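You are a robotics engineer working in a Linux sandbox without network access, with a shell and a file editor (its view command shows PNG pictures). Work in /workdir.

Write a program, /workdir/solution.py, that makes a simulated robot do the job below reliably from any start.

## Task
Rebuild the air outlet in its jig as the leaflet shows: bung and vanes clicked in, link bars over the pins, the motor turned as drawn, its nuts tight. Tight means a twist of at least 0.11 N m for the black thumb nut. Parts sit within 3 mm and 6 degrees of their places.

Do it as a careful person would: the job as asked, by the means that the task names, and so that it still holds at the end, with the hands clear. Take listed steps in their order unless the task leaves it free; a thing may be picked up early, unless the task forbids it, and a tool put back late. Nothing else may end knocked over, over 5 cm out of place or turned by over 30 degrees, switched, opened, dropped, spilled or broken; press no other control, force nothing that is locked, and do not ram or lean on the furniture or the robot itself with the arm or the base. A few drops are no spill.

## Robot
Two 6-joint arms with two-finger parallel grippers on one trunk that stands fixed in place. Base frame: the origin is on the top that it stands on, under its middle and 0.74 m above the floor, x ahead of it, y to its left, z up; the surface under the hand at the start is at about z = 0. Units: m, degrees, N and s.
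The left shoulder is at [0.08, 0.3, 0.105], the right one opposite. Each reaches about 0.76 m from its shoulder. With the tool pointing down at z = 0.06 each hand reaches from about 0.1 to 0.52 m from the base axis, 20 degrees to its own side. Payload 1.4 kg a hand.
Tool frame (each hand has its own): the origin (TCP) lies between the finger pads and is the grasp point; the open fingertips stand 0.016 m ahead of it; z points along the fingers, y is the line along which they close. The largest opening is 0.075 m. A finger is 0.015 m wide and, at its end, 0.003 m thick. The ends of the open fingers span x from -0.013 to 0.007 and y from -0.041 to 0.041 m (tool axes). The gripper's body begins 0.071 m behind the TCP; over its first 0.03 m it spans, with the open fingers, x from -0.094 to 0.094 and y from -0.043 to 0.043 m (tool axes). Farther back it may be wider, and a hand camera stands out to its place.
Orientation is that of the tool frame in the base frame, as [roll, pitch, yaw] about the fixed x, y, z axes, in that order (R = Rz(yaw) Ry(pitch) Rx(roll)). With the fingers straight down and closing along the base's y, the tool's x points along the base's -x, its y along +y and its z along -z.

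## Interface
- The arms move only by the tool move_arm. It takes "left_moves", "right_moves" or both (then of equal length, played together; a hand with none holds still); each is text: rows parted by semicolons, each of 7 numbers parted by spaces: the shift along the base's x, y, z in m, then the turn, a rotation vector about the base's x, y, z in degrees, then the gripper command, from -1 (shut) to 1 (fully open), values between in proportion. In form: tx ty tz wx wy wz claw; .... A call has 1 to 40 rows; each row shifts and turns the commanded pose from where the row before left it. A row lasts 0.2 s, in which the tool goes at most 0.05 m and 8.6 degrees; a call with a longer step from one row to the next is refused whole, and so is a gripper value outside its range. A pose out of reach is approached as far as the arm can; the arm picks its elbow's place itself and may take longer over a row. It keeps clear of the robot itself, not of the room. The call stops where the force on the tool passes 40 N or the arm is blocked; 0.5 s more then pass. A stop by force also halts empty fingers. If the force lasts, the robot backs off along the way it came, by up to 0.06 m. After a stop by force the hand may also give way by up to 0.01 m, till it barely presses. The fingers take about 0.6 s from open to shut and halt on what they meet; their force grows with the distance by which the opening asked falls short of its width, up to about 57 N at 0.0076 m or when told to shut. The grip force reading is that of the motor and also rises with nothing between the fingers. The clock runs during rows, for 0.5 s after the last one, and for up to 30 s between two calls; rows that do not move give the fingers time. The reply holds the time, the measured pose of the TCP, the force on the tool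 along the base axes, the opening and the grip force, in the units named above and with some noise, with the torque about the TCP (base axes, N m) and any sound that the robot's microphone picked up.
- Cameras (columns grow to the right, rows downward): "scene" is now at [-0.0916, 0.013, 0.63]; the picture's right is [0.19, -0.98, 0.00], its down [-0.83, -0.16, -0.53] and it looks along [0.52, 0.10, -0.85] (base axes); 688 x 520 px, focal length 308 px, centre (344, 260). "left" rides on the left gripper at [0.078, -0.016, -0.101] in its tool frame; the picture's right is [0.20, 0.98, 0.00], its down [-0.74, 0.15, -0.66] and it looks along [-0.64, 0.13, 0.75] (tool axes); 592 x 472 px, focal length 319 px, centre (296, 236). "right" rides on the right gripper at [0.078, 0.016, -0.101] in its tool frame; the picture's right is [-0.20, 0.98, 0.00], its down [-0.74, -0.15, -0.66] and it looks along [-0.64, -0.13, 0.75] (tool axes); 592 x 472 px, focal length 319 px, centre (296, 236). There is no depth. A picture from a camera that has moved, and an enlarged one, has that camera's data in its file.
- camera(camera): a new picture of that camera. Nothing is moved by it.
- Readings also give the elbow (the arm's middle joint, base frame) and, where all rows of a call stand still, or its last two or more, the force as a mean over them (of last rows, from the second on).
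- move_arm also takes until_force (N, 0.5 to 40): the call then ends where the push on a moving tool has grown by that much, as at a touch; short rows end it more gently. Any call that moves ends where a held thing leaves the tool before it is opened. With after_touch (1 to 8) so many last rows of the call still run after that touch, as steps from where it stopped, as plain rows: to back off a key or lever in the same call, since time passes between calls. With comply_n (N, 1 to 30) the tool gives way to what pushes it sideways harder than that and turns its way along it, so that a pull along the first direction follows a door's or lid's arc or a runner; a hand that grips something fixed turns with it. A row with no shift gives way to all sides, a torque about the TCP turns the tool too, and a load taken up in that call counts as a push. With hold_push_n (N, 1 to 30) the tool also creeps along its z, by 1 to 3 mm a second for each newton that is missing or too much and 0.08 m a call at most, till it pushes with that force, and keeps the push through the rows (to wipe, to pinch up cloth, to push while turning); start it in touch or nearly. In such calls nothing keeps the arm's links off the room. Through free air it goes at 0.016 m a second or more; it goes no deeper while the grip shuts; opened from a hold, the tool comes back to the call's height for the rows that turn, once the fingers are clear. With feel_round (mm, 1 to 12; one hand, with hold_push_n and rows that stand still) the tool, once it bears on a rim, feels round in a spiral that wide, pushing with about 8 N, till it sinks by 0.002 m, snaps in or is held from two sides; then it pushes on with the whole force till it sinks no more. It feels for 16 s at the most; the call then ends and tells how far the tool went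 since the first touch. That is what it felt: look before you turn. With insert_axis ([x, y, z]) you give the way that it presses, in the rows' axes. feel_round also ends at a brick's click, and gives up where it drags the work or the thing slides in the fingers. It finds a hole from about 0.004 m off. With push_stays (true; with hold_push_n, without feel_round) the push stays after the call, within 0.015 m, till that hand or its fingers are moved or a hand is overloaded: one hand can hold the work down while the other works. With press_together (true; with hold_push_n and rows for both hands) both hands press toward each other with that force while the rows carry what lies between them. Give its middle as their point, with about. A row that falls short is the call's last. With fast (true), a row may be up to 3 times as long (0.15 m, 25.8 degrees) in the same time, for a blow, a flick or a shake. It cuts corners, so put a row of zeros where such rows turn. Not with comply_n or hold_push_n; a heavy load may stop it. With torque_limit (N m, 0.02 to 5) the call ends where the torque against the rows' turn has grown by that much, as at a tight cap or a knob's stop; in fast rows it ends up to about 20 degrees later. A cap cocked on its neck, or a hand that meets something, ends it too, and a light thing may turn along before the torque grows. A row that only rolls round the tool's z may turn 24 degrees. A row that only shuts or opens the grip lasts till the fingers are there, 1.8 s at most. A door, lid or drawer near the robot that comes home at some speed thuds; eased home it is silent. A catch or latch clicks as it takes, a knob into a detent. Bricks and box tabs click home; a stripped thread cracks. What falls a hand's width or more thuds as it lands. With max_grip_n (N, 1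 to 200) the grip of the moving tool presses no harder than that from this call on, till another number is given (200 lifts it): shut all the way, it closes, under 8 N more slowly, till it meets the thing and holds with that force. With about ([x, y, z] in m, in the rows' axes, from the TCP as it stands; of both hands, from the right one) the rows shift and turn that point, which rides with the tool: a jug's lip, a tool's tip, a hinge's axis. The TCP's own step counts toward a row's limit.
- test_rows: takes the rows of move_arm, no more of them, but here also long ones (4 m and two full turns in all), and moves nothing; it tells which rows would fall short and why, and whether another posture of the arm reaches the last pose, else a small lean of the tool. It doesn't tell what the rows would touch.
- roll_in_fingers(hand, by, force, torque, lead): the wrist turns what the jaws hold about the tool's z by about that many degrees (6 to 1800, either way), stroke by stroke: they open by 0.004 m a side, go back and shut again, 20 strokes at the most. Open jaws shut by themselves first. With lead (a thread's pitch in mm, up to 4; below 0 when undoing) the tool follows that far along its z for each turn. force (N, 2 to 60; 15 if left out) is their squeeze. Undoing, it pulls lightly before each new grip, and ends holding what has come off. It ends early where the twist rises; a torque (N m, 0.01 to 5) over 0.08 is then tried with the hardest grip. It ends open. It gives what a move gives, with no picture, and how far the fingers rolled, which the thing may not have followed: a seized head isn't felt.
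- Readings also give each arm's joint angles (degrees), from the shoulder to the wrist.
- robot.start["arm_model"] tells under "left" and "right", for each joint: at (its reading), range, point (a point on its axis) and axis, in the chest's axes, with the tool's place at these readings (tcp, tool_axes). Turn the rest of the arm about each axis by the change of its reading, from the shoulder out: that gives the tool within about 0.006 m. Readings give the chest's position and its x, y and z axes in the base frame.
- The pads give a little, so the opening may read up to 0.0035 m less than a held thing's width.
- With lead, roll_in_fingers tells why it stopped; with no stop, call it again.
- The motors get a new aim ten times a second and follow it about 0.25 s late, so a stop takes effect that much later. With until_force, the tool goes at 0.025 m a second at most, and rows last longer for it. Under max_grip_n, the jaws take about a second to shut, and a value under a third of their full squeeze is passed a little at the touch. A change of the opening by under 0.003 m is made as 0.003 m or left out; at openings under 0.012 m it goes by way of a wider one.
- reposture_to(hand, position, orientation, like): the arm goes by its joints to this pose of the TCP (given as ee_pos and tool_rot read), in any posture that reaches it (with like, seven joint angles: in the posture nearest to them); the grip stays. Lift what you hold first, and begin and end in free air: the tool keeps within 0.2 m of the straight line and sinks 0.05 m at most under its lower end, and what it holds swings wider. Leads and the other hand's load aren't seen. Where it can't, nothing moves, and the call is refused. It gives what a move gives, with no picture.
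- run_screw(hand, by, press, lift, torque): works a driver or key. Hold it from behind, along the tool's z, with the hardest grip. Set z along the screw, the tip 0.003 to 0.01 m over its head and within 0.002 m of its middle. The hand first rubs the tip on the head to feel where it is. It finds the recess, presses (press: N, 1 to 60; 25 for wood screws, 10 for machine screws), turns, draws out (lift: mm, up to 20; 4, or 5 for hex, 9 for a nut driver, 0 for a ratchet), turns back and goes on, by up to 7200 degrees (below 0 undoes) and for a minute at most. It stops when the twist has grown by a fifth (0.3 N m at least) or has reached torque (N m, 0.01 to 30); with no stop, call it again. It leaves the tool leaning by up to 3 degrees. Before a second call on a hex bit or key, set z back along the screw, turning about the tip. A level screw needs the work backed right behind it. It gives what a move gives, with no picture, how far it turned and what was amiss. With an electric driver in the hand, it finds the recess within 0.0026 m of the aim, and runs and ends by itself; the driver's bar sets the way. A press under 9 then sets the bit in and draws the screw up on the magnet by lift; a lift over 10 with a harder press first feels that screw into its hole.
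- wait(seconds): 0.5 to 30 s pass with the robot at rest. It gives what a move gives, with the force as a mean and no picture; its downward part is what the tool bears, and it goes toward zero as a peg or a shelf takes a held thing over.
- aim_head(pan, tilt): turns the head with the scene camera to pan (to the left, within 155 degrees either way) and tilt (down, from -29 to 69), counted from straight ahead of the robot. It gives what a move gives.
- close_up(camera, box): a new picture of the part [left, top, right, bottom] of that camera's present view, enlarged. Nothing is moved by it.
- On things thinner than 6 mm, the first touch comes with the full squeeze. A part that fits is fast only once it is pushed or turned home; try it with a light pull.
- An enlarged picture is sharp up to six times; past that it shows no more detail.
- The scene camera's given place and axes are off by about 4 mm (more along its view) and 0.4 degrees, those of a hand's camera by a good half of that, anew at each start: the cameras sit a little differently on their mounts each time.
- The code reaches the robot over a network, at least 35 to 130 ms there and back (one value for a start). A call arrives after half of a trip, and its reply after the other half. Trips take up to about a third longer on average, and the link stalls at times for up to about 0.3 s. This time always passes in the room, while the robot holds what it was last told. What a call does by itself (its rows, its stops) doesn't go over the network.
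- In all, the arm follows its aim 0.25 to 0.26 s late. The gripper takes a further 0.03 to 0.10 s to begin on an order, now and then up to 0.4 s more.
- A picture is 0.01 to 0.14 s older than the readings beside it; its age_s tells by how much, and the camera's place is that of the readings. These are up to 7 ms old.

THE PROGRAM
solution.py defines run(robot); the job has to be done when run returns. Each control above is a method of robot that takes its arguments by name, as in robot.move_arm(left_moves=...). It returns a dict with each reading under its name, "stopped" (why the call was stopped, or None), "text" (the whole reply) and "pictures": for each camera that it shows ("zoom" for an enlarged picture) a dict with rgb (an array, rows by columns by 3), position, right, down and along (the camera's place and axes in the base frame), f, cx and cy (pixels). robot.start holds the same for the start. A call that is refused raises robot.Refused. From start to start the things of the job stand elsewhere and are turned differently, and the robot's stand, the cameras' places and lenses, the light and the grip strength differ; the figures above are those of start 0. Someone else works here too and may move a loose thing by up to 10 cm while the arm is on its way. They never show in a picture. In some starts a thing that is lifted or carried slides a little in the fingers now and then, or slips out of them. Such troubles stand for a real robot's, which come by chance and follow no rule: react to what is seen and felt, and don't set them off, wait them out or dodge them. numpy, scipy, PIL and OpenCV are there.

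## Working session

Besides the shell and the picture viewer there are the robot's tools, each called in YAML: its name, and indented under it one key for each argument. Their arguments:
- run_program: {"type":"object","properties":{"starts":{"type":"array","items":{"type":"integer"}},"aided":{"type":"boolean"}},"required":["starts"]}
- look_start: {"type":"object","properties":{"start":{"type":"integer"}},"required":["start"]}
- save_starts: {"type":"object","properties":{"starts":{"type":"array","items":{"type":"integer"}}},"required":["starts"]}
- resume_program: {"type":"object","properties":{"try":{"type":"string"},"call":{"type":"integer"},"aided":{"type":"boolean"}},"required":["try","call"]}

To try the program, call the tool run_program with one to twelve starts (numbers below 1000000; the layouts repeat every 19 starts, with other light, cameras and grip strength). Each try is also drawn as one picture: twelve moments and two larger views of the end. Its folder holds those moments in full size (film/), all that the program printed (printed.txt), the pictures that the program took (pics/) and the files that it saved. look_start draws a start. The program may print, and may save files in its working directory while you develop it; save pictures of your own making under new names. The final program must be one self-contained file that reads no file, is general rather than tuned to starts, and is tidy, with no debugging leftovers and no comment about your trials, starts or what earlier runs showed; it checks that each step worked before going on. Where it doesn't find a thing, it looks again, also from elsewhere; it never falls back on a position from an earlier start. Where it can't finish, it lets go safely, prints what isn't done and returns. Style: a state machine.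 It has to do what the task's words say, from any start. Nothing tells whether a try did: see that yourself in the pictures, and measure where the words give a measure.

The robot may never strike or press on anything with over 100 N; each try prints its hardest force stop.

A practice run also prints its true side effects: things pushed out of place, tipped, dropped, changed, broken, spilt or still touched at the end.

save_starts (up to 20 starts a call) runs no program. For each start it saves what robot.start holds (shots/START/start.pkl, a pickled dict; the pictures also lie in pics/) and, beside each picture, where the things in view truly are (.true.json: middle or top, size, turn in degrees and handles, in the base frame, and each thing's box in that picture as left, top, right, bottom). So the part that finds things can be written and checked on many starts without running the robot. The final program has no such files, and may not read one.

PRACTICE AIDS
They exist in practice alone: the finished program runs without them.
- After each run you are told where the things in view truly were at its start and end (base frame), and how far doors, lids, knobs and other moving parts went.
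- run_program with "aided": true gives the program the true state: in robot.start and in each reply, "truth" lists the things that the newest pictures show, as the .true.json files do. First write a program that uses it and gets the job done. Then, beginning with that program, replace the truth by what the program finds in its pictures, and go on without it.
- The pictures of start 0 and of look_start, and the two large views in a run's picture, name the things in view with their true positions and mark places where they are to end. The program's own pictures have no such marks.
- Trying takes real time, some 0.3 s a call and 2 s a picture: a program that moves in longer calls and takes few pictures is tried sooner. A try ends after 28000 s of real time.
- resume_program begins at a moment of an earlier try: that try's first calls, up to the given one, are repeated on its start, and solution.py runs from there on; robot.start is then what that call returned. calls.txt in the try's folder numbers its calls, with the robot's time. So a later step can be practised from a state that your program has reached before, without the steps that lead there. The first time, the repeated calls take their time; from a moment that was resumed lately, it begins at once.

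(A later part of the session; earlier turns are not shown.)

run_program:
  starts: [88,93,94,95,96,97,98,99,100,101,102,107]

```text
start 88: the program ran to its end; ended at 1482 s after 640 calls; force stops 0; side effects: none; picture: runs/038_start88/film.png
truly, at the start (base frame, m): link bar middle [0.425, 0.285, 0.021], turned -92.0 degrees; link bar middle [0.475, 0.283, 0.021], turned -92.0 degrees; air vane middle [0.439, 0.122, 0.042], turned -85.0 degrees; air vane middle [0.443, 0.082, 0.042], turned -85.0 degrees; air vane middle [0.446, 0.042, 0.042], turned -85.0 degrees; air vane middle [0.45, 0.002, 0.042], turned -85.0 degrees; air vane middle [0.408, -0.183, 0.042], turned -79.0 degrees; air vane middle [0.416, -0.223, 0.042], turned -79.0 degrees; air vane middle [0.424, -0.262, 0.042], turned -79.0 degrees; air vane middle [0.431, -0.301, 0.042], turned -79.0 degrees; black thumb nut middle [0.204, -0.027, 0.009], turned 156.0 degrees; black thumb nut middle [0.52, -0.494, 0.009], turned 166.0 degrees; drain bung middle [0.106, -0.171, 0.013], turned 163.0 degrees; link board middle [0.45, 0.284, 0.009], turned -92.0 degrees; vane board middle [0.424, -0.242, 0.01], turned -79.0 degrees; motor board middle [0.343, -0.47, 0.01], turned -90.0 degrees
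truly, at the end (base frame, m): link bar middle [0.335, -0.156, 0.065], turned -90.0 degrees; link bar middle [0.335, 0.013, 0.065], turned 90.0 degrees; swing motor middle [0.318, -0.277, 0.021], turned -90.0 degrees; air vane middle [0.314, 0.07, 0.044], turned -90.0 degrees; air vane middle [0.314, 0.032, 0.044], turned -90.0 degrees; air vane middle [0.314, -0.006, 0.044], turned -90.0 degrees; air vane middle [0.314, -0.044, 0.044], turned -90.0 degrees; air vane middle [0.314, -0.098, 0.044], turned -90.0 degrees; air vane middle [0.314, -0.136, 0.044], turned -90.0 degrees; air vane middle [0.314, -0.174, 0.044], turned -90.0 degrees; air vane middle [0.314, -0.212, 0.044], turned -89.0 degrees; black thumb nut middle [0.345, -0.273, 0.034], turned -125.0 degrees; black thumb nut middle [0.291, -0.273, 0.034], turned 159.0 degrees; drain bung middle [0.306, 0.108, 0.024], turned -148.0 degrees; vane board middle [0.425, -0.241, 0.01], turned -79.0 degrees; link board middle [0.45, 0.284, 0.009], turned -92.0 degrees
nut 2, insert: stopped in row 29 (right hand): the held thing left the tool; the commanded pose is now the measured one
The outlet is rebuilt.
calls 640 real 1991

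start 93: the program ran to its end; ended at 1431 s after 628 calls; force stops 0; side effects: none; picture: runs/038_start93/film.png
truly, at the start (base frame, m): link bar middle [0.2, 0.469, 0.021], turned -111.0 degrees; link bar middle [0.247, 0.452, 0.021], turned -111.0 degrees; swing motor middle [0.351, -0.22, 0.011], turned -107.0 degrees; air vane middle [0.405, 0.294, 0.042], turned -84.0 degrees; air vane middle [0.41, 0.254, 0.042], turned -84.0 degrees; air vane middle [0.414, 0.214, 0.042], turned -84.0 degrees; air vane middle [0.418, 0.174, 0.042], turned -84.0 degrees; air vane middle [0.442, -0.106, 0.042], turned -94.0 degrees; air vane middle [0.439, -0.146, 0.042], turned -94.0 degrees; air vane middle [0.436, -0.186, 0.042], turned -94.0 degrees; air vane middle [0.433, -0.226, 0.042], turned -94.0 degrees; black thumb nut middle [0.62, -0.193, 0.009], turned -116.0 degrees; black thumb nut middle [0.303, -0.409, 0.011], turned -139.0 degrees; drain bung middle [0.55, -0.196, 0.013], turned -170.0 degrees; vane board middle [0.416, 0.234, 0.01], turned -84.0 degrees; motor board middle [0.334, -0.325, 0.01], turned -91.0 degrees
truly, at the end (base frame, m): link bar middle [0.335, 0.162, 0.065], turned 90.0 degrees; link bar middle [0.336, -0.005, 0.065], turned 90.0 degrees; swing motor middle [0.318, -0.127, 0.021], turned -90.0 degrees; air vane middle [0.314, 0.22, 0.044], turned -91.0 degrees; air vane middle [0.314, 0.182, 0.044], turned -90.0 degrees; air vane middle [0.314, 0.144, 0.044], turned -90.0 degrees; air vane middle [0.314, 0.106, 0.044], turned -90.0 degrees; air vane middle [0.314, 0.052, 0.044], turned -90.0 degrees; air vane middle [0.314, 0.014, 0.044], turned -90.0 degrees; air vane middle [0.314, -0.024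, 0.044], turned -90.0 degrees; air vane middle [0.314, -0.062, 0.044], turned -90.0 degrees; black thumb nut middle [0.345, -0.123, 0.034], turned 173.0 degrees; black thumb nut middle [0.291, -0.123, 0.034], turned -159.0 degrees; drain bung middle [0.306, 0.257, 0.025], turned 55.0 degrees; motor board middle [0.334, -0.325, 0.01], turned -91.0 degrees; vane board middle [0.416, 0.234, 0.01], turned -83.0 degrees
drain bung, set_down: stopped in row 34 (right hand): the held thing left the tool; the commanded pose is now the measured one
drain bung: it is not where it was
drain bung, pick: the fingers shut to 20.1 mm
drain bung: no click was heard
motor, insert: stopped in row 15 (right hand): the held thing left the tool; the commanded pose is now the measured one
nut 1, pick: the hand does not get round it
The outlet is rebuilt.
calls 628 real 2049

start 94: the program ran to its end; ended at 1249 s after 584 calls; force stops 0; side effects: none; picture: runs/038_start94/film.png
truly, at the start (base frame, m): link bar middle [0.288, 0.424, 0.021], turned -91.0 degrees; link bar middle [0.338, 0.423, 0.021], turned -91.0 degrees; swing motor middle [0.131, -0.067, 0.011], turned 147.0 degrees; air vane middle [0.463, 0.297, 0.042], turned -93.0 degrees; air vane middle [0.461, 0.257, 0.042], turned -93.0 degrees; air vane middle [0.459, 0.217, 0.042], turned -93.0 degrees; air vane middle [0.456, 0.177, 0.042], turned -93.0 degrees; air vane middle [0.469, -0.037, 0.042], turned -86.0 degrees; air vane middle [0.472, -0.077, 0.042], turned -86.0 degrees; air vane middle [0.475, -0.116, 0.042], turned -86.0 degrees; air vane middle [0.477, -0.156, 0.042], turned -86.0 degrees; black thumb nut middle [0.158, -0.198, 0.009], turned -102.0 degrees; drain bung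 middle [0.323, -0.347, 0.021], turned 39.0 degrees; vane board middle [0.464, 0.237, 0.01], turned -93.0 degrees; motor board middle [0.314, -0.367, 0.01], turned -87.0 degrees; link board middle [0.313, 0.423, 0.009], turned -91.0 degrees
truly, at the end (base frame, m): link bar middle [0.335, 0.112, 0.065], turned 90.0 degrees; link bar middle [0.335, -0.055, 0.065], turned 90.0 degrees; swing motor middle [0.318, -0.176, 0.021], turned -90.0 degrees; air vane middle [0.314, 0.17, 0.044], turned -90.0 degrees; air vane middle [0.314, 0.132, 0.044], turned -90.0 degrees; air vane middle [0.314, 0.094, 0.044], turned -90.0 degrees; air vane middle [0.314, 0.056, 0.044], turned -90.0 degrees; air vane middle [0.314, 0.002, 0.044], turned -90.0 degrees; air vane middle [0.314, -0.037, 0.044], turned -90.0 degrees; air vane middle [0.314, -0.074, 0.044], turned -90.0 degrees; air vane middle [0.314, -0.112, 0.044], turned -90.0 degrees; black thumb nut middle [0.291, -0.173, 0.034], turned 116.0 degrees; black thumb nut middle [0.345, -0.173, 0.034], turned -132.0 degrees; drain bung middle [0.306, 0.208, 0.024], turned -168.0 degrees; motor board middle [0.314, -0.367, 0.01], turned -87.0 degrees; link board middle [0.313, 0.423, 0.009], turned -91.0 degrees
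The outlet is rebuilt.
calls 584 real 1857

start 95: the program ran to its end; ended at 1239 s after 540 calls; force stops 0; side effects: none; picture: runs/038_start95/film.png
truly, at the start (base frame, m): link bar middle [0.384, 0.477, 0.021], turned -112.0 degrees; link bar middle [0.43, 0.459, 0.021], turned -112.0 degrees; swing motor middle [0.371, -0.34, 0.019], turned -14.0 degrees; air vane middle [0.475, 0.282, 0.042], turned -95.0 degrees; air vane middle [0.471, 0.242, 0.042], turned -95.0 degrees; air vane middle [0.467, 0.202, 0.042], turned -95.0 degrees; air vane middle [0.464, 0.162, 0.042], turned -95.0 degrees; air vane middle [0.434, -0.113, 0.042], turned -96.0 degrees; air vane middle [0.43, -0.153, 0.042], turned -96.0 degrees; air vane middle [0.426, -0.193, 0.042], turned -96.0 degrees; air vane middle [0.422, -0.233, 0.042], turned -96.0 degrees; black thumb nut middle [0.236, -0.189, 0.009], turned -10.0 degrees; black thumb nut middle [0.506, -0.105, 0.009], turned 124.0 degrees; drain bung middle [0.521, -0.312, 0.013], turned 178.0 degrees; motor board middle [0.402, -0.36, 0.01], turned -90.0 degrees; vane board middle [0.473, 0.222, 0.01], turned -95.0 degrees
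truly, at the end (base frame, m): link bar middle [0.335, 0.162, 0.065], turned 90.0 degrees; link bar middle [0.336, -0.006, 0.065], turned 90.0 degrees; swing motor middle [0.319, -0.126, 0.021], turned -90.0 degrees; air vane middle [0.314, 0.22, 0.044], turned -90.0 degrees; air vane middle [0.314, 0.182, 0.044], turned -90.0 degrees; air vane middle [0.314, 0.144, 0.044], turned -90.0 degrees; air vane middle [0.314, 0.106, 0.044], turned -90.0 degrees; air vane middle [0.314, 0.052, 0.044], turned -90.0 degrees; air vane middle [0.314, 0.014, 0.044], turned -90.0 degrees; air vane middle [0.314, -0.024, 0.044], turned -90.0 degrees; air vane middle [0.314, -0.062, 0.044], turned -90.0 degrees; black thumb nut middle [0.291, -0.123, 0.034], turned 157.0 degrees; black thumb nut middle [0.345, -0.123, 0.034], turned -117.0 degrees; drain bung middle [0.306, 0.258, 0.024], turned -11.0 degrees; motor board middle [0.402, -0.36, 0.01], turned -90.0 degrees; vane board middle [0.433, -0.174, 0.01], turned -96.0 degrees
The outlet is rebuilt.
calls 540 real 1839

start 96: the program ran to its end; ended at 1299 s after 539 calls; force stops 0; side effects: none; picture: runs/038_start96/film.png
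truly, at the start (base frame, m): link bar middle [0.233, 0.342, 0.021], turned -70.0 degrees; link bar middle [0.281, 0.359, 0.021], turned -70.0 degrees; swing motor middle [0.397, -0.396, 0.011], turned 163.0 degrees; air vane middle [0.394, 0.11, 0.042], turned -103.0 degrees; air vane middle [0.385, 0.071, 0.042], turned -103.0 degrees; air vane middle [0.376, 0.032, 0.042], turned -103.0 degrees; air vane middle [0.368, -0.007, 0.042], turned -103.0 degrees; air vane middle [0.4, -0.19, 0.042], turned -73.0 degrees; air vane middle [0.412, -0.228, 0.042], turned -73.0 degrees; air vane middle [0.424, -0.266, 0.042], turned -73.0 degrees; air vane middle [0.436, -0.304, 0.042], turned -73.0 degrees; black thumb nut middle [0.38, -0.542, 0.009], turned -173.0 degrees; black thumb nut middle [0.53, -0.315, 0.009], turned -64.0 degrees; drain bung middle [0.201, -0.367, 0.013], turned 72.0 degrees; motor board middle [0.293, -0.42, 0.01], turned -90.0 degrees; link board middle [0.257, 0.35, 0.009], turned -70.0 degrees
truly, at the end (base frame, m): link bar middle [0.285, -0.106, 0.065], turned -90.0 degrees; link bar middle [0.285, 0.062, 0.065], turned 90.0 degrees; swing motor middle [0.268, -0.227, 0.021], turned -90.0 degrees; air vane middle [0.264, 0.12, 0.044], turned -90.0 degrees; air vane middle [0.264, 0.082, 0.044], turned -90.0 degrees; air vane middle [0.264, 0.044, 0.044], turned -90.0 degrees; air vane middle [0.264, 0.006, 0.044], turned -90.0 degrees; air vane middle [0.264, -0.048, 0.044], turned -90.0 degrees; air vane middle [0.264, -0.086, 0.044], turned -90.0 degrees; air vane middle [0.264, -0.124, 0.044], turned -90.0 degrees; air vane middle [0.264, -0.162, 0.044], turned -90.0 degrees; black thumb nut middle [0.241, -0.223, 0.034],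 turned -152.0 degrees; black thumb nut middle [0.295, -0.223, 0.034], turned -155.0 degrees; drain bung middle [0.256, 0.158, 0.024], turned -1.0 degrees; link board middle [0.257, 0.35, 0.009], turned -70.0 degrees; motor board middle [0.293, -0.42, 0.01], turned -90.0 degrees
The outlet is rebuilt.
calls 539 real 1831

start 97: the program ran to its end; ended at 1233 s after 539 calls; force stops 0; side effects: none; picture: runs/038_start97/film.png
truly, at the start (base frame, m): link bar middle [0.279, 0.398, 0.021], turned -56.0 degrees; link bar middle [0.321, 0.426, 0.021], turned -56.0 degrees; swing motor middle [0.16, -0.157, 0.011], turned -91.0 degrees; air vane middle [0.418, 0.224, 0.042], turned -80.0 degrees; air vane middle [0.425, 0.185, 0.042], turned -80.0 degrees; air vane middle [0.432, 0.146, 0.042], turned -80.0 degrees; air vane middle [0.44, 0.106, 0.042], turned -80.0 degrees; air vane middle [0.419, -0.053, 0.042], turned -89.0 degrees; air vane middle [0.42, -0.093, 0.042], turned -89.0 degrees; air vane middle [0.421, -0.133, 0.042], turned -89.0 degrees; air vane middle [0.421, -0.173, 0.042], turned -89.0 degrees; black thumb nut middle [0.521, -0.294, 0.009], turned -72.0 degrees; black thumb nut middle [0.396, -0.255, 0.009], turned 112.0 degrees; drain bung middle [0.249, -0.381, 0.021], turned -78.0 degrees; vane board middle [0.433, 0.166, 0.01], turned -80.0 degrees; link board middle [0.3, 0.412, 0.009], turned -56.0 degrees
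truly, at the end (base frame, m): link bar middle [0.337, -0.005, 0.065], turned -90.0 degrees; link bar middle [0.336, 0.162, 0.065], turned 90.0 degrees; swing motor middle [0.319, -0.127, 0.021], turned -90.0 degrees; air vane middle [0.314, 0.22, 0.044], turned -90.0 degrees; air vane middle [0.314, 0.182, 0.044], turned -90.0 degrees; air vane middle [0.314, 0.144, 0.044], turned -90.0 degrees; air vane middle [0.314, 0.106, 0.044], turned -90.0 degrees; air vane middle [0.314, 0.052, 0.044], turned -90.0 degrees; air vane middle [0.314, 0.014, 0.044], turned -90.0 degrees; air vane middle [0.314, -0.024, 0.044], turned -90.0 degrees; air vane middle [0.314, -0.062, 0.044], turned -90.0 degrees; black thumb nut middle [0.291, -0.123, 0.034], turned 142.0 degrees; black thumb nut middle [0.345, -0.123, 0.034], turned -134.0 degrees; drain bung middle [0.306, 0.258, 0.024], turned -129.0 degrees; motor board middle [0.254, -0.32, 0.01], turned -79.0 degrees; link board middle [0.3, 0.412, 0.009], turned -56.0 degrees
The outlet is rebuilt.
calls 539 real 1812

start 98: the program ran to its end; ended at 1263 s after 551 calls; force stops 0; side effects: none; picture: runs/038_start98/film.png
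truly, at the start (base frame, m): link bar middle [0.211, 0.393, 0.021], turned -68.0 degrees; link bar middle [0.258, 0.412, 0.021], turned -68.0 degrees; swing motor middle [0.46, -0.383, 0.011], turned 118.0 degrees; air vane middle [0.434, 0.252, 0.042], turned -83.0 degrees; air vane middle [0.439, 0.212, 0.042], turned -83.0 degrees; air vane middle [0.443, 0.172, 0.042], turned -83.0 degrees; air vane middle [0.448, 0.132, 0.042], turned -83.0 degrees; air vane middle [0.439, -0.135, 0.042], turned -90.0 degrees; air vane middle [0.439, -0.175, 0.042], turned -90.0 degrees; air vane middle [0.439, -0.215, 0.042], turned -90.0 degrees; air vane middle [0.439, -0.255, 0.042], turned -90.0 degrees; black thumb nut middle [0.506, -0.269, 0.009], turned -146.0 degrees; black thumb nut middle [0.149, -0.205, 0.009], turned -110.0 degrees; drain bung middle [0.401, -0.055, 0.013], turned -26.0 degrees; motor board middle [0.343, -0.37, 0.01], turned -90.0 degrees; vane board middle [0.443, -0.195, 0.01], turned -90.0 degrees
truly, at the end (base frame, m): link bar middle [0.335, -0.056, 0.065], turned 90.0 degrees; link bar middle [0.335, 0.112, 0.065], turned 90.0 degrees; swing motor middle [0.317, -0.177, 0.021], turned -91.0 degrees; air vane middle [0.314, 0.17, 0.044], turned -90.0 degrees; air vane middle [0.314, 0.132, 0.044], turned -90.0 degrees; air vane middle [0.314, 0.094, 0.044], turned -90.0 degrees; air vane middle [0.314, 0.056, 0.044], turned -90.0 degrees; air vane middle [0.314, 0.002, 0.044], turned -90.0 degrees; air vane middle [0.314, -0.036, 0.044], turned -90.0 degrees; air vane middle [0.314, -0.074, 0.044], turned -90.0 degrees; air vane middle [0.314, -0.112, 0.044], turned -90.0 degrees; black thumb nut middle [0.291, -0.173, 0.034],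 turned 132.0 degrees; black thumb nut middle [0.345, -0.173, 0.034], turned 139.0 degrees; drain bung middle [0.306, 0.208, 0.024], turned -6.0 degrees; motor board middle [0.343, -0.37, 0.01], turned -90.0 degrees; link board middle [0.235, 0.403, 0.009], turned -68.0 degrees
nut 1, press: it stands 5 mm over its seat and 1 mm beside it
The outlet is rebuilt.
calls 551 real 1819

start 99: the program ran to its end; ended at 1524 s after 667 calls; force stops 0; side effects: none; picture: runs/038_start99/film.png
truly, at the start (base frame, m): link bar middle [0.224, 0.211, 0.021], turned -122.0 degrees; link bar middle [0.267, 0.185, 0.021], turned -122.0 degrees; swing motor middle [0.437, -0.704, 0.011], turned 132.0 degrees; air vane middle [0.43, 0.088, 0.042], turned -87.0 degrees; air vane middle [0.432, 0.048, 0.042], turned -87.0 degrees; air vane middle [0.434, 0.008, 0.042], turned -87.0 degrees; air vane middle [0.436, -0.032, 0.042], turned -87.0 degrees; air vane middle [0.424, -0.238, 0.042], turned -97.0 degrees; air vane middle [0.419, -0.277, 0.042], turned -97.0 degrees; air vane middle [0.415, -0.317, 0.042], turned -97.0 degrees; air vane middle [0.41, -0.357, 0.042], turned -97.0 degrees; black thumb nut middle [0.231, -0.483, 0.009], turned 150.0 degrees; black thumb nut middle [0.085, -0.586, 0.009], turned 59.0 degrees; drain bung middle [0.523, -0.46, 0.013], turned -63.0 degrees; vane board middle [0.421, -0.298, 0.01], turned -97.0 degrees; outlet frame middle [0.318, -0.195, 0.022], turned -90.0 degrees
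truly, at the end (base frame, m): link bar middle [0.335, -0.087, 0.065], turned 90.0 degrees; link bar middle [0.335, -0.255, 0.065], turned -90.0 degrees; swing motor middle [0.318, -0.377, 0.021], turned -90.0 degrees; air vane middle [0.314, -0.03, 0.044], turned -90.0 degrees; air vane middle [0.314, -0.068, 0.044], turned -91.0 degrees; air vane middle [0.314, -0.106, 0.044], turned -90.0 degrees; air vane middle [0.314, -0.144, 0.044], turned -90.0 degrees; air vane middle [0.314, -0.198, 0.044], turned -90.0 degrees; air vane middle [0.314, -0.236, 0.044], turned -90.0 degrees; air vane middle [0.314, -0.274, 0.044], turned -90.0 degrees; air vane middle [0.314, -0.312, 0.044], turned -90.0 degrees; black thumb nut middle [0.345, -0.373, 0.034], turned -150.0 degrees; black thumb nut middle [0.291, -0.373, 0.034], turned 168.0 degrees; drain bung middle [0.306, 0.008, 0.024], turned 10.0 degrees; outlet frame middle [0.318, -0.195, 0.022], turned -90.0 degrees; vane board middle [0.421, -0.298, 0.01], turned -97.0 degrees
drain bung: it is not where it was
drain bung, pick: the hand does not get round it
vane 1, press: it stands 10 mm over its seat and 1 mm beside it
nut 1, check: it does not sit in its place
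The outlet is rebuilt.
calls 667 real 2050

start 100: the program ran to its end; ended at 1302 s after 550 calls; force stops 0; side effects: none; picture: runs/038_start100/film.png
truly, at the start (base frame, m): link bar middle [0.306, 0.484, 0.021], turned -71.0 degrees; link bar middle [0.353, 0.5, 0.021], turned -71.0 degrees; swing motor middle [0.456, -0.262, 0.011], turned 32.0 degrees; air vane middle [0.384, 0.352, 0.042], turned -72.0 degrees; air vane middle [0.396, 0.314, 0.042], turned -72.0 degrees; air vane middle [0.408, 0.275, 0.042], turned -72.0 degrees; air vane middle [0.42, 0.237, 0.042], turned -72.0 degrees; air vane middle [0.391, 0.043, 0.042], turned -83.0 degrees; air vane middle [0.396, 0.004, 0.042], turned -83.0 degrees; air vane middle [0.402, -0.036, 0.042], turned -83.0 degrees; air vane middle [0.407, -0.076, 0.042], turned -83.0 degrees; black thumb nut middle [0.157, 0.035, 0.009], turned -89.0 degrees; black thumb nut middle [0.095, -0.018, 0.009], turned -157.0 degrees; drain bung middle [0.463, -0.134, 0.013], turned 147.0 degrees; vane board middle [0.406, 0.296, 0.01], turned -72.0 degrees; motor board middle [0.293, -0.27, 0.01], turned -90.0 degrees
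truly, at the end (base frame, m): link bar middle [0.286, 0.045, 0.065], turned 90.0 degrees; link bar middle [0.285, 0.213, 0.065], turned 90.0 degrees; swing motor middle [0.268, -0.077, 0.021], turned -90.0 degrees; air vane middle [0.264, 0.27, 0.044], turned -90.0 degrees; air vane middle [0.264, 0.232, 0.044], turned -90.0 degrees; air vane middle [0.264, 0.194, 0.044], turned -90.0 degrees; air vane middle [0.264, 0.155, 0.044], turned -90.0 degrees; air vane middle [0.264, 0.102, 0.044], turned -90.0 degrees; air vane middle [0.264, 0.064, 0.044], turned -90.0 degrees; air vane middle [0.264, 0.026, 0.044], turned -90.0 degrees; air vane middle [0.264, -0.013, 0.044], turned -90.0 degrees; black thumb nut middle [0.295, -0.073, 0.034], turned 136.0 degrees; black thumb nut middle [0.241, -0.073, 0.034], turned -131.0 degrees; drain bung middle [0.256, 0.308, 0.024], turned 47.0 degrees; motor board middle [0.293, -0.27, 0.01], turned -90.0 degrees; vane board middle [0.407, 0.296, 0.01], turned -73.0 degrees
The outlet is rebuilt.
calls 550 real 1738

start 101: the program ran to its end; ended at 1025 s after 475 calls; force stops 0; side effects: none; picture: runs/038_start101/film.png
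truly, at the start (base frame, m): link bar middle [0.323, 0.397, 0.021], turned -79.0 degrees; link bar middle [0.372, 0.406, 0.021], turned -79.0 degrees; swing motor middle [0.152, -0.381, 0.011], turned 113.0 degrees; air vane middle [0.42, 0.205, 0.042], turned -83.0 degrees; air vane middle [0.425, 0.165, 0.042], turned -83.0 degrees; air vane middle [0.43, 0.126, 0.042], turned -83.0 degrees; air vane middle [0.435, 0.086, 0.042], turned -83.0 degrees; air vane middle [0.447, -0.122, 0.042], turned -88.0 degrees; air vane middle [0.448, -0.162, 0.042], turned -88.0 degrees; air vane middle [0.449, -0.202, 0.042], turned -88.0 degrees; air vane middle [0.45, -0.242, 0.042], turned -88.0 degrees; black thumb nut middle [0.291, -0.435, 0.017], turned -101.0 degrees; black thumb nut middle [0.531, -0.398, 0.009], turned -64.0 degrees; drain bung middle [0.18, -0.197, 0.013], turned -155.0 degrees; motor board middle [0.343, -0.37, 0.01], turned -90.0 degrees; link board middle [0.347, 0.401, 0.009], turned -79.0 degrees
truly, at the end (base frame, m): link bar middle [0.336, -0.055, 0.065], turned 90.0 degrees; link bar middle [0.335, 0.114, 0.065], turned 90.0 degrees; swing motor middle [0.318, -0.177, 0.021], turned -90.0 degrees; air vane middle [0.314, 0.17, 0.044], turned -90.0 degrees; air vane middle [0.314, 0.132, 0.044], turned -90.0 degrees; air vane middle [0.314, 0.094, 0.044], turned -90.0 degrees; air vane middle [0.314, 0.056, 0.044], turned -90.0 degrees; air vane middle [0.314, 0.002, 0.044], turned -90.0 degrees; air vane middle [0.314, -0.036, 0.044], turned -90.0 degrees; air vane middle [0.314, -0.074, 0.044], turned -90.0 degrees; air vane middle [0.314, -0.112, 0.044], turned -90.0 degrees; black thumb nut middle [0.315, -0.312, 0.02], turned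 148.0 degrees; black thumb nut middle [0.345, -0.173, 0.034], turned -112.0 degrees; drain bung middle [0.306, 0.208, 0.024], turned -79.0 degrees; motor board middle [0.343, -0.37, 0.01], turned -90.0 degrees; link board middle [0.347, 0.401, 0.009], turned -79.0 degrees
nut 2, insert: stopped in row 36 (right hand): the held thing left the tool; the commanded pose is now the measured one
nut 2, plan: no hand can bring it to its place
nut 2, plan: no hand can bring it to its place
nut 2, plan: no hand can bring it to its place
nut 2, plan: no hand can bring it to its place
nut 2, plan: no hand can bring it to its place
nut 2, plan: no hand can bring it to its place
nut 2, plan: no hand can bring it to its place
SKIPPED nut 2
The outlet is rebuilt.
calls 475 real 1610

start 102: the program ran to its end; ended at 1296 s after 552 calls; force stops 0; side effects: none; picture: runs/038_start102/film.png
truly, at the start (base frame, m): link bar middle [0.299, 0.346, 0.021], turned -93.0 degrees; link bar middle [0.349, 0.344, 0.021], turned -93.0 degrees; swing motor middle [0.129, -0.45, 0.011], turned -1.0 degrees; air vane middle [0.412, 0.22, 0.042], turned -79.0 degrees; air vane middle [0.419, 0.181, 0.042], turned -79.0 degrees; air vane middle [0.426, 0.141, 0.042], turned -79.0 degrees; air vane middle [0.434, 0.102, 0.042], turned -79.0 degrees; air vane middle [0.479, -0.035, 0.042], turned -105.0 degrees; air vane middle [0.469, -0.074, 0.042], turned -105.0 degrees; air vane middle [0.458, -0.112, 0.042], turned -105.0 degrees; air vane middle [0.448, -0.151, 0.042], turned -105.0 degrees; black thumb nut middle [0.469, -0.29, 0.009], turned -141.0 degrees; black thumb nut middle [0.267, -0.265, 0.009], turned -39.0 degrees; drain bung middle [0.505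, -0.243, 0.013], turned -88.0 degrees; link board middle [0.324, 0.345, 0.009], turned -93.0 degrees; motor board middle [0.343, -0.37, 0.01], turned -90.0 degrees
truly, at the end (base frame, m): link bar middle [0.336, 0.112, 0.065], turned 90.0 degrees; link bar middle [0.336, -0.056, 0.065], turned 90.0 degrees; swing motor middle [0.317, -0.177, 0.021], turned -91.0 degrees; air vane middle [0.314, 0.17, 0.044], turned -90.0 degrees; air vane middle [0.314, 0.132, 0.044], turned -91.0 degrees; air vane middle [0.314, 0.094, 0.044], turned -90.0 degrees; air vane middle [0.314, 0.056, 0.044], turned -90.0 degrees; air vane middle [0.314, 0.002, 0.044], turned -90.0 degrees; air vane middle [0.314, -0.036, 0.044], turned -90.0 degrees; air vane middle [0.314, -0.074, 0.044], turned -90.0 degrees; air vane middle [0.314, -0.112, 0.044], turned -90.0 degrees; black thumb nut middle [0.291, -0.173, 0.034], turned 120.0 degrees; black thumb nut middle [0.345, -0.173, 0.034], turned 109.0 degrees; drain bung middle [0.306, 0.208, 0.024], turned 65.0 degrees; link board middle [0.324, 0.345, 0.009], turned -93.0 degrees; motor board middle [0.343, -0.37, 0.01], turned -90.0 degrees
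nut 1, set_down: stopped in row 33 (right hand): the held thing left the tool; the commanded pose is now the measured one
nut 1: it is not where it was
The outlet is rebuilt.
calls 552 real 1883

start 107: the program ran to its end; ended at 1378 s after 597 calls; force stops 0; side effects: none; picture: runs/038_start107/film.png
truly, at the start (base frame, m): link bar middle [0.425, 0.285, 0.021], turned -92.0 degrees; link bar middle [0.475, 0.283, 0.021], turned -92.0 degrees; air vane middle [0.439, 0.122, 0.042], turned -85.0 degrees; air vane middle [0.443, 0.082, 0.042], turned -85.0 degrees; air vane middle [0.446, 0.042, 0.042], turned -85.0 degrees; air vane middle [0.45, 0.002, 0.042], turned -85.0 degrees; air vane middle [0.408, -0.183, 0.042], turned -79.0 degrees; air vane middle [0.416, -0.223, 0.042], turned -79.0 degrees; air vane middle [0.424, -0.262, 0.042], turned -79.0 degrees; air vane middle [0.431, -0.301, 0.042], turned -79.0 degrees; black thumb nut middle [0.204, -0.027, 0.009], turned 156.0 degrees; black thumb nut middle [0.52, -0.494, 0.009], turned 166.0 degrees; drain bung middle [0.106, -0.171, 0.013], turned 163.0 degrees; link board middle [0.45, 0.284, 0.009], turned -92.0 degrees; vane board middle [0.424, -0.242, 0.01], turned -79.0 degrees; motor board middle [0.343, -0.47, 0.01], turned -90.0 degrees
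truly, at the end (base frame, m): link bar middle [0.335, 0.013, 0.065], turned 90.0 degrees; link bar middle [0.335, -0.156, 0.065], turned 90.0 degrees; swing motor middle [0.318, -0.276, 0.021], turned -90.0 degrees; air vane middle [0.314, 0.07, 0.044], turned -90.0 degrees; air vane middle [0.314, 0.032, 0.044], turned -90.0 degrees; air vane middle [0.314, -0.006, 0.044], turned -90.0 degrees; air vane middle [0.314, -0.044, 0.044], turned -90.0 degrees; air vane middle [0.314, -0.098, 0.044], turned -90.0 degrees; air vane middle [0.314, -0.136, 0.044], turned -90.0 degrees; air vane middle [0.314, -0.174, 0.044], turned -90.0 degrees; air vane middle [0.314, -0.212, 0.044], turned -90.0 degrees; black thumb nut middle [0.345, -0.273, 0.034], turned -153.0 degrees; black thumb nut middle [0.291, -0.273, 0.034], turned 165.0 degrees; drain bung middle [0.306, 0.108, 0.024], turned -174.0 degrees; vane board middle [0.424, -0.241, 0.01], turned -79.0 degrees; link board middle [0.45, 0.284, 0.009], turned -92.0 degrees
link bar 2: it is not where it was
The outlet is rebuilt.
calls 597 real 1909
```

```bash
cd /workdir; sed -n '/drain bung choose/,/vane 1 choose/p' runs/038_start93/log.txt | cut -c1-175 | sed -n '1,140p'
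```

```text
  46 drain bung choose t92 real150 left F[ 0.9 -0.8  1.2] gap 75.0
  46 drain bung plan t92 real150 left F[ 0.9 -0.8  1.2] gap 75.0
  46   move right relay w16 cost 5.0 to [140.  20.   0.] lean 15>15
  46 drain bung pick t92 real167 left F[ 0.9 -0.8  1.2] gap 75.0
  51    fit bung OK sup 0.89 n202 col 0.99 sh 1.00 at [ 544.4 -199.2   11.8] yaw -99 up 1.00 moved [ 0.1 -2.2 -1.2 -0.4 -0.2  3.7] n021
  52       steer [-0.7 -3.2 -2. ] F[-1.5 -1.2  1.2] gap 33.8
  53    fit bung OK sup 0.95 n283 col 0.99 sh 1.00 at [ 544.6 -198.8   11.7] yaw -103 up 1.00 moved [-0.3  0.1 -0.1 -0.3 -0.2  0.4] n022
  54       steer [ 1.1 -1.   1.9] F[ 1.  -0.8  2.2] gap 33.8
  55       steer [-2.8  2.5 -7. ] F[-1.3 -0.3 -3. ] gap 33.8
  56       steer [-0.3 -0.5 -2.6] F[1.1 1.1 0.8] gap 33.8
  57       steer [-1.7  0.2 -2.4] F[-0.3  1.  -1.8] gap 33.8
  58       steer [-2.2  0.7 -1.5] F[0.8 0.1 0.6] gap 33.8
  60       steer [ 0.5  0.1 -3.5] off [ 403.1 -218.3   15.2] [ -0.3   0.4 -73. ] F[-0.1 -0.6 -2. ] gap 14.3
  60 drain bung set_down t128 real192 right off [ 403.1 -218.3   15.2] [ -0.3   0.4 -73. ] F[-0.1 -0.6 -2. ] gap 14.3
  61    !! None stopped in row 34 (right hand): the held thing left the tool; the commanded pose is now the measured one
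  62   SETBACK Stopped('stopped in row 34 (right hand): the held thing left the tool; the commanded pose is now the measured one')
  62 drain bung recover t137 real199 right off [ 6.6  1.5 28.4] [ 0.1 -0.1 -1.1] F[0.  0.2 0.1] gap 0.0
  64       steer [ 0.2 -1.  -2.9] F[-1.   0.3 -2.5] gap 20.1
  64 drain bung choose t140 real201 right F[-1.   0.3 -2.5] gap 20.1
  64 drain bung plan t140 real201 right F[-1.   0.3 -2.5] gap 20.1
  64   move left final w16 cost 0.2 to [299.1 253.3  10.4] lean 0>0
  64 drain bung pick t140 real201 right F[-1.   0.3 -2.5] gap 20.1
  69    fit bung NO sup 0.00 n0 col 0.00 sh 1.00 at [140.  20.  13.] yaw -105 up 1.00 moved [ 0.  0. -0. -0. -0. -0.] n023
  69 drain bung find t155 real212 left F[-0.6  1.   0.7] gap 33.5
  70    frame True 0.97 n81 m0.97 tcp moved [ 0.4 -0.3  0.2] [-0.1  0.   0.1] 
  70   survey left [144.  100.2 181.8] walls [ 780. -560.  660.] lost ['bung']
  71    fit bung OK sup 1.00 n182 col 0.96 sh 1.00 at [161.8  58.7  12.4] yaw 97 up -0.24 moved [ 1.8 -0.5  0.5 -4.3 -0.   0.9] n024
  71 drain bung plan t155 real215 left F[-0.6  1.   0.7] gap 33.5
  71   move left relay w16 cost 9.4 to [ 88.4 580.    5.1] lean 14>30
  71 drain bung pick t155 real221 left F[-0.6  1.   0.7] gap 33.5
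  74    fit bung OK sup 0.96 n179 col 0.99 sh 1.00 at [162.1  57.7  12.2] yaw 96 up -0.26 moved [ 1.4  0.1 -0.9  0.4 -0.8 -0. ] n025
  75       steer [-1.6  0.2  0.1] F[0.6 0.6 1.5] gap 33.5
  76    fit bung OK sup 0.98 n244 col 0.99 sh 1.00 at [161.9  57.6  12. ] yaw 96 up -0.25 moved [-0.  -0.2 -0.  -0.1 -0.7  0.2] n026
  77       steer [ 0.  -0.4 -0.4] F[1.1 0.5 1.6] gap 33.5
  78   SETBACK Setback('the fingers shut to 20.1 mm')
  78 drain bung recover t173 real234 left F[-0.2  0.4  1.4] gap 20.1
  80       steer [ 0.  -0.1  0.4] F[-1.3 -0.9 -2. ] gap 40.3
  80 drain bung choose t176 real236 left F[-1.3 -0.9 -2. ] gap 40.3
  80 drain bung plan t176 real236 left F[-1.3 -0.9 -2. ] gap 40.3
  80   move right relay w16 cost 10.2 to [134.2   9.9   5.1] lean 1>44
  80 drain bung pick t176 real243 left F[-1.3 -0.9 -2. ] gap 40.3
  85    fit bung OK sup 0.95 n148 col 0.96 sh 1.00 at [166.5  60.8  13.6] yaw -80 up -0.24 moved [-2.2 -6.3  2.2 -6.4  0.1 -1. ] n027
  86       steer [ 0.9 -1.4  0.8] F[-0.7 -0.5  1.3] gap 34.1
  87    fit bung OK sup 0.95 n212 col 0.97 sh 1.00 at [166.   60.9  12.7] yaw -84 up -0.25 moved [0.8 0.4 0.5 0.  0.2 0. ] n028
  88       steer [0.2 1.2 0.3] F[-0.1 -0.1  2.6] gap 34.1
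  90       steer [-0.2 -0.2 -3.1] off [34.8 38.5 27.9] [-43.5  -7.3  39.5] F[ 0.4 -0.5 -1.7] gap 14.3
  90 drain bung set_down t204 real265 right off [34.8 38.5 27.9] [-43.5  -7.3  39.5] F[ 0.4 -0.5 -1.7] gap 14.3
  92    frame False 0.94 n47 m0.94 tcp moved [0. 0. 0.] [0. 0. 0.] n029
  92    held 0.99/0.84 0.99/0.84 1.00/0.84 shift [ 0.  -0.7  0.1] [-0.4 -0.6 -0. ] n030
  93       steer [0.6 0.4 1.9] off [0.6 0.4 1.9] [-0.   0.2  0.3] F[-0.1 -1.1  3.6] gap 14.3
  94       press 3 off [0.6 0.5 1. ] [0.2 0.1 0.3] F[-0.2 -2.3  8.3] gap 14.3
  94 drain bung release t213 real278 right off [0.6 0.5 1. ] [0.2 0.1 0.3] F[-0.2 -2.3  8.3] gap 14.3
  96       steer [0.2 0.8 0.6] F[-0.1  2.6 -0.2] gap 34.4
  96 drain bung plan t216 real280 right F[-0.1  2.6 -0.2] gap 34.4
  96   move left final w16 cost 1.3 to [299.1 253.3  10.4] lean 35>30
  96 drain bung pick t216 real280 right F[-0.1  2.6 -0.2] gap 34.4
 101    fit bung OK sup 0.98 n168 col 0.96 sh 1.00 at [136.7  20.1  12.1] yaw 39 up 0.44 moved [ -1.7  -0.1  -0.6 -11.   -2.8   4. ] n031
 101 drain bung plan t231 real292 left F[-0.2  0.8  1.8] gap 34.4
 101   move left final w16 cost 2.0 to [299.1 253.3  10.4] lean 27>45
 101 drain bung pick t231 real292 left F[-0.2  0.8  1.8] gap 34.4
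 104    fit bung OK sup 1.00 n183 col 0.95 sh 1.00 at [134.5  19.7  12.8] yaw -58 up 0.44 moved [ 0.2 -2.3 -0.6 -0.2 -0.3  2.7] n032
 105       steer [-0.1  0.8  2. ] F[ 0.9 -0.2  0.9] gap 34.4
 106    fit bung OK sup 0.99 n263 col 0.95 sh 1.00 at [134.8  18.8  12.4] yaw -60 up 0.44 moved [ 0.3  0.5 -0.9  0.  -0.4  0.8] n033
 107       steer [-0.5 -1.   1. ] F[ 1.9 -0.2  1.3] gap 34.4
 109       steer [-0.3  0.3 -4.2] off [-168.6 -245.    12. ] [ -32.1  -84.8 -148.4] F[ 0.3 -0.7 -2.7] gap 14.3
 109 drain bung insert t248 real307 left off [-168.6 -245.    12. ] [ -32.1  -84.8 -148.4] F[ 0.3 -0.7 -2.7] gap 14.3
 112    frame True 0.98 n153 m0.96 tcp moved [-0.6 -1.4  0.6] [ 0.8 -0.5 -0. ] 
 112    held 0.95/0.77 0.95/0.78 0.93/0.78 shift [-0.   3.6 -0.6] [ 0.  -6.5 -0. ] n034
 113       steer [1.1 0.5 0.6] off [ 1.2  0.8 15.1] [ 0.5 -0.2  0.1] F[-2.7 -3.5 -0.4] gap 14.3
 114    frame True 0.94 n196 m0.92 tcp moved [-0.4 -0.1  0. ] [ 0.3 -0.2  0.1] 
 114    held 0.98/0.77 0.93/0.77 shift [ 0.   0.2 -0.2] [-0.1 -0.6 -0. ] n035
 115       steer [1.3 0.7 0.4] off [ 1.4  0.8 24. ] [ 0.1 -0.1  0.1] F[-1.8 -1.1  0.4] gap 14.3
 116       steer [-0.3 -0.1  0.3] off [-0.3 -0.1 14.9] [ 0.  -0.1 -0. ] F[0.3 1.  1.7] gap 14.3
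 117       steer [0.7 0.3 1.6] off [0.8 0.2 3.6] [-0.1 -0.1  0. ] F[1.  1.1 5.2] gap 14.3
 118       press 4 off [1.  0.4 3.1] [-0.1 -0.2  0. ] F[0.6 0.7 8.3] gap 14.3
 118 drain bung press t268 real336 left off [1.  0.4 3.1] [-0.1 -0.2  0. ] F[0.6 0.7 8.3] gap 14.3
 119       press 5 off [1.6 0.7 2.5] [ 0.1 -0.4  0. ] F[ 1.5  0.5 12.2] gap 14.3
 120       press 9 off [1.8 1.2 1.6] [ 0.3 -0.6 -0.1] F[ 0.6  0.3 17. ] gap 14.3
 121       press 13 off [1.9 1.6 0.6] [ 0.5 -0.5 -0.1] F[ 0.3 -0.3 22.2] gap 14.3
 122       press 17 off [ 1.4  2.2 -0.4] [ 0.8 -0.3 -0.1] F[-0.1 -2.5 25.8] gap 14.3
 123       press 21 off [ 1.3  2.6 -1.5] [ 1.1 -0.3 -0.3] F[-0.8 -3.4 28.9] gap 14.3
 124       press 25 off [ 1.4  2.7 -2.4] [ 1.3 -0.2 -0.4] F[-2.1 -3.6 31.6] gap 14.3
 125       press 29 off [ 1.7  3.1 -3. ] [ 1.5 -0.3 -0.4] F[-1.8 -3.6 35.6] gap 14.3
 126       press 33 off [ 1.3  3.4 -4.6] [ 1.6 -0.1 -0.4] F[-1.6 -3.6 37.6] gap 14.3
 127       press 0 off [0.4 0.7 1.8] [0.5 0.4 0. ] F[0.8 1.2 2.7] gap 14.3
 127 drain bung release t281 real356 left off [0.4 0.7 1.8] [0.5 0.4 0. ] F[0.8 1.2 2.7] gap 14.3
 129       steer [-0.8 -1.1 -0.2] F[-1.1 -3.2  0.4] gap 34.4
 129 drain bung plan t284 real359 left F[-1.1 -3.2  0.4] gap 34.4
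 129 drain bung check t284 real359 left F[-1.1 -3.2  0.4] gap 34.4
 130    frame True 1.00 n183 m0.90 tcp moved [ 0.3  0.4 -1.5] [-0.7 -0.3 -0.2] 
 130    fit bung OK sup 0.96 n213 col 0.97 sh 0.78 at [299.8 253.   24.4] yaw 91 up 1.00 moved [-0.3 -0.6  1.   0.1 -0.3  0.2] n036
 130 drain bung choose t284 real360 left F[-1.1 -3.2  0.4] gap 34.4
 130 vane 1 plan t284 real360 left F[-1.1 -3.2  0.4] gap 34.4
 130   move left final w3 cost 0.1 to [312.3 215.4  21. ] lean 10>10
 130 vane 1 pick t284 real361 left F[-1.1 -3.2  0.4] gap 34.4
 133    fit vane board OK sup 0.93 n551 col 0.75 sh 1.00 at [409.6 228.9  36.1] yaw 6 up 1.00 moved [ 1.3 -1.3 -1.9 -0.1 -0.3 -0. ] n037
 134       steer [1.1 0.3 0.9] F[0.1 0.1 1.4] gap 34.4
 135    fit vane board OK sup 0.91 n543 col 0.60 sh 0.52 at [410.2 229.8  36.8] yaw 6 up 1.00 moved [0.6 1.  0.7 0.2 0.2 0.1] n038
 136       steer [-0.1 -0.8  1.2] F[0.3 0.1 3.1] gap 34.4
 138       steer [-2.5  0.  -5.3] off [88.9 73.6 12.5] [0.1 1.  5.8] F[ 0.5  1.1 -0.8] gap 2.5
 138 vane 1 insert t300 real377 left off [88.9 73.6 12.5] [0.1 1.  5.8] F[ 0.5  1.1 -0.8] gap 2.5
 140    frame True 0.93 n318 m0.81 tcp moved [-2.2  1.1  1. ] [ 0.  -1.   0.1] 
 140    held 0.95/0.31 0.92/0.31 0.94/0.31 shift [-0.1  0.   0.2] [-0.1 -0.   0.1] n039
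 141       steer [ 0.2  0.9 -0.7] off [ 0.3  1.3 13.7] [ 0.4 -0.1  0.5] F[-0.1  1.1  1.1] gap 2.5
 142    frame True 0.91 n291 m0.83 tcp moved [-0.6 -0.5 -0.7] [-0.1 -0.2 -0.2] 
 142    held 0.95/0.48 0.95/0.48 shift [-0.1 -0.   0.1] [0.  0.1 0. ] n040
 143       steer [-0.6 -0.1  0.1] off [-0.9 -0.1  2.1] [ 0.1  0.3 -0.6] F[ 0.5 -1.4  2.2] gap 2.5
 144       press 4 off [-1.3  0.1  1.1] [ 0.1  0.3 -0.6] F[0.5 0.4 4.7] gap 2.5
 144 vane 1 press t312 real396 left off [-1.3  0.1  1.1] [ 0.1  0.3 -0.6] F[0.5 0.4 4.7] gap 2.5
 145       press 5 off [-1.5  0.1  0.9] [ 0.1  0.4 -0.6] F[0.3 0.4 7.3] gap 2.5
 146       press 9 off [-1.2  0.   0.4] [ 0.1  0.4 -0.6] F[ 0.6 -0.4 12.2] gap 2.5
 147    !! snap None
 147       press 13 off [-1.5  0.1 -0.9] [ 0.1  0.4 -0.6] F[ 1.6 -1.2 16. ] gap 2.5
 148       press 0 off [-1.4  0.1 -0.6] [ 0.1  0.4 -0.6] F[-1.7  0.8 -0.3] gap 2.5
 148 vane 1 release t317 real405 left off [-1.4  0.1 -0.6] [ 0.1  0.4 -0.6] F[-1.7  0.8 -0.3] gap 2.5
 150       steer [-2.3  1.1 -4.6] F[ 0.7  1.4 -2.4] gap 34.4
 150 vane 1 plan t320 real407 left F[ 0.7  1.4 -2.4] gap 34.4
 150 vane 1 check t320 real407 left F[ 0.7  1.4 -2.4] gap 34.4
 151    frame True 0.94 n288 m0.93 tcp moved [-0.1  0.1  0.2] [-0.1 -0.1 -0. ] 
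 151    fit vane OK sup 0.95 n192 col 0.43 sh 0.89 at [307.1 215.4  43.6] yaw -0 up 1.00 moved [-0.8 -0.1 -0.1 -0.1 -1.2 -0.7] n041
 151 vane 1 choose t320 real408 left F[ 0.7  1.4 -2.4] gap 34.4
```

```bash
cd /workdir && sed -n '/nut 2 plan/,$p' runs/038_start101/log.txt | cut -c1-185 | grep -v steer | head -70
```

```text
 448 nut 2 plan t903 real1443 right F[-0.1 -0.9 -2.6] gap 42.5
 448   move right final w18 cost 1.5 to [ 298.7 -177.9   25.9] lean 36>54
 448 nut 2 pick t903 real1443 right F[-0.1 -0.9 -2.6] gap 42.5
 452    fit nut OK sup 0.86 n102 col 0.53 sh 0.98 at [ 296.  -444.6   17. ] yaw 64 up -0.04 moved [ 0.6 -1.3 -1.1  0.1 -2.4  0.6] n118
 454    fit nut OK sup 0.79 n131 col 0.46 sh 1.00 at [ 298.1 -442.2   18.8] yaw 73 up -0.01 moved [ 1.8  1.5  2.8 -0.1 -0.3  0. ] n119
 457 nut 2 insert t924 real1461 right off [  -6.3 -274.6   11.9] [-40.4  93.2  81.9] F[-0.2  0.5 -3. ] gap 16.8
 458    !! None stopped in row 36 (right hand): the held thing left the tool; the commanded pose is now the measured one
 459   SETBACK Stopped('stopped in row 36 (right hand): the held thing left the tool; the commanded pose is now the measured one')
 459 nut 2 recover t934 real1470 right off [  45.3 -106.    93.6] [ 46.2 -30.9 -52.3] F[-0.4  0.  -0.2] gap 0.0
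 460 nut 2 choose t935 real1471 right F[-0.1 -0.2  0.4] gap 20.0
 460 nut 2 plan t935 real1471 right F[-0.1 -0.2  0.4] gap 20.0
 460 nut 2 find t935 real1471 right F[-0.1 -0.2  0.4] gap 20.0
 461    frame True 1.00 n127 m0.99 tcp moved [-0.8  0.6 -0.8] [0.1 0.3 0.1] 
 461   survey right [ 218.1 -296.4  210.2] walls [ 800. -620.  620.] lost ['nut']
 462    fit nut OK sup 0.95 n124 col 0.71 sh 0.77 at [ 322.4 -315.7   18.3] yaw -105 up -1.00 moved [0.3 0.5 1.2 0.5 0.  9. ] n120
 462 nut 2 plan t935 real1475 right F[-0.1 -0.2  0.4] gap 20.0
 462   SETBACK Setback('no hand can bring it to its place')
 462 nut 2 recover t935 real1491 right F[-0.1 -0.2  0.4] gap 20.0
 462 nut 2 choose t935 real1491 right F[-0.1 -0.2  0.4] gap 20.0
 462 nut 2 plan t935 real1491 right F[-0.1 -0.2  0.4] gap 20.0
 462   SETBACK Setback('no hand can bring it to its place')
 462 nut 2 recover t935 real1505 right F[-0.1 -0.2  0.4] gap 20.0
 462 nut 2 choose t935 real1505 right F[-0.1 -0.2  0.4] gap 20.0
 462 nut 2 plan t935 real1505 right F[-0.1 -0.2  0.4] gap 20.0
 462 nut 2 find t935 real1505 right F[-0.1 -0.2  0.4] gap 20.0
 463    frame True 1.00 n125 m1.00 tcp moved [-0.1 -0.   0.1] [ 0.  0. -0.] 
 463   survey right [ 217.9 -296.4  210.3] walls [ 800. -620.  620.] lost ['nut']
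 464    fit nut OK sup 0.92 n121 col 0.70 sh 0.77 at [ 322.3 -315.8   18.3] yaw -102 up -1.00 moved [-0.   0.6  1.2  0.5 -0.1  5.9] n121
 464 nut 2 plan t935 real1517 right F[-0.1 -0.2  0.4] gap 20.0
 464   SETBACK Setback('no hand can bring it to its place')
 464 nut 2 recover t935 real1529 right F[-0.1 -0.2  0.4] gap 20.0
 464 nut 2 choose t935 real1529 right F[-0.1 -0.2  0.4] gap 20.0
 464 nut 2 plan t935 real1529 right F[-0.1 -0.2  0.4] gap 20.0
 464 nut 2 find t935 real1529 right F[-0.1 -0.2  0.4] gap 20.0
 465    frame True 1.00 n126 m1.00 tcp moved [-0.1  0.   0.1] [-0.  0. -0.] 
 465   survey right [ 217.9 -296.4  210.5] walls [ 800. -620.  620.] lost ['nut']
 466    fit nut OK sup 0.96 n122 col 0.65 sh 0.77 at [ 322.3 -315.9   18.2] yaw 150 up -1.00 moved [ 1.5 -0.7  1.3 -0.2 -0.4 -3.9] n122
 466 nut 2 plan t935 real1536 right F[-0.1 -0.2  0.4] gap 20.0
 466   SETBACK Setback('no hand can bring it to its place')
 466 nut 2 recover t935 real1545 right F[-0.1 -0.2  0.4] gap 20.0
 466 nut 2 choose t935 real1545 right F[-0.1 -0.2  0.4] gap 20.0
 466 nut 2 plan t935 real1545 right F[-0.1 -0.2  0.4] gap 20.0
 466 nut 2 find t935 real1545 right F[-0.1 -0.2  0.4] gap 20.0
 467    frame True 1.00 n125 m1.00 tcp moved [-0.1  0.   0.1] [-0.  0. -0.] 
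 467   survey right [ 217.8 -296.3  210.5] walls [ 800. -620.  620.] lost ['nut']
 468    fit nut OK sup 0.95 n124 col 0.69 sh 0.77 at [ 322.1 -315.9   18.4] yaw -14 up -1.00 moved [-1.1 -0.4  1.1  0.1  0.5  3.9] n123
 468 nut 2 plan t935 real1553 right F[-0.1 -0.2  0.4] gap 20.0
 468   SETBACK Setback('no hand can bring it to its place')
 468 nut 2 recover t935 real1564 right F[-0.1 -0.2  0.4] gap 20.0
 468 nut 2 choose t935 real1564 right F[-0.1 -0.2  0.4] gap 20.0
 468 nut 2 plan t935 real1564 right F[-0.1 -0.2  0.4] gap 20.0
 468 nut 2 find t935 real1564 right F[-0.1 -0.2  0.4] gap 20.0
 469    frame True 1.00 n126 m1.00 tcp moved [-0.   0.   0.1] [-0.  0. -0.] 
 469   survey right [ 217.8 -296.3  210.6] walls [ 800. -620.  620.] lost ['nut']
 470    fit nut OK sup 0.96 n122 col 0.69 sh 0.78 at [ 322.1 -315.9   18.5] yaw -75 up -1.00 moved [-0.6  0.9  1.   0.4  0.1 -8.9] n124
 470 nut 2 plan t935 real1573 right F[-0.1 -0.2  0.4] gap 20.0
 470   SETBACK Setback('no hand can bring it to its place')
 470 nut 2 recover t935 real1583 right F[-0.1 -0.2  0.4] gap 20.0
 470 nut 2 choose t935 real1583 right F[-0.1 -0.2  0.4] gap 20.0
 470 nut 2 plan t935 real1583 right F[-0.1 -0.2  0.4] gap 20.0
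 470 nut 2 find t935 real1583 right F[-0.1 -0.2  0.4] gap 20.0
 471    frame True 1.00 n125 m1.00 tcp moved [-0.   0.   0.1] [-0.  0. -0.] 
 471   survey right [ 217.8 -296.3  210.7] walls [ 800. -620.  620.] lost ['nut']
 472    fit nut OK sup 0.96 n122 col 0.68 sh 0.78 at [ 322.  -316.    18.6] yaw 139 up -1.00 moved [ 1.3 -0.7  0.9 -0.3 -0.4  1.2] n125
 472 nut 2 plan t935 real1591 right F[-0.1 -0.2  0.4] gap 20.0
 472   SETBACK Setback('no hand can bring it to its place')
 472 nut 2 finish t935 real1600 right F[-0.1 -0.2  0.4] gap 20.0
 472 SKIPPED nut 2
 472 nut 2 recover t935 real1600 right F[-0.1 -0.2  0.4] gap 20.0
 472 nut 2 choose t935 real1600 right F[-0.1 -0.2  0.4] gap 20.0
```

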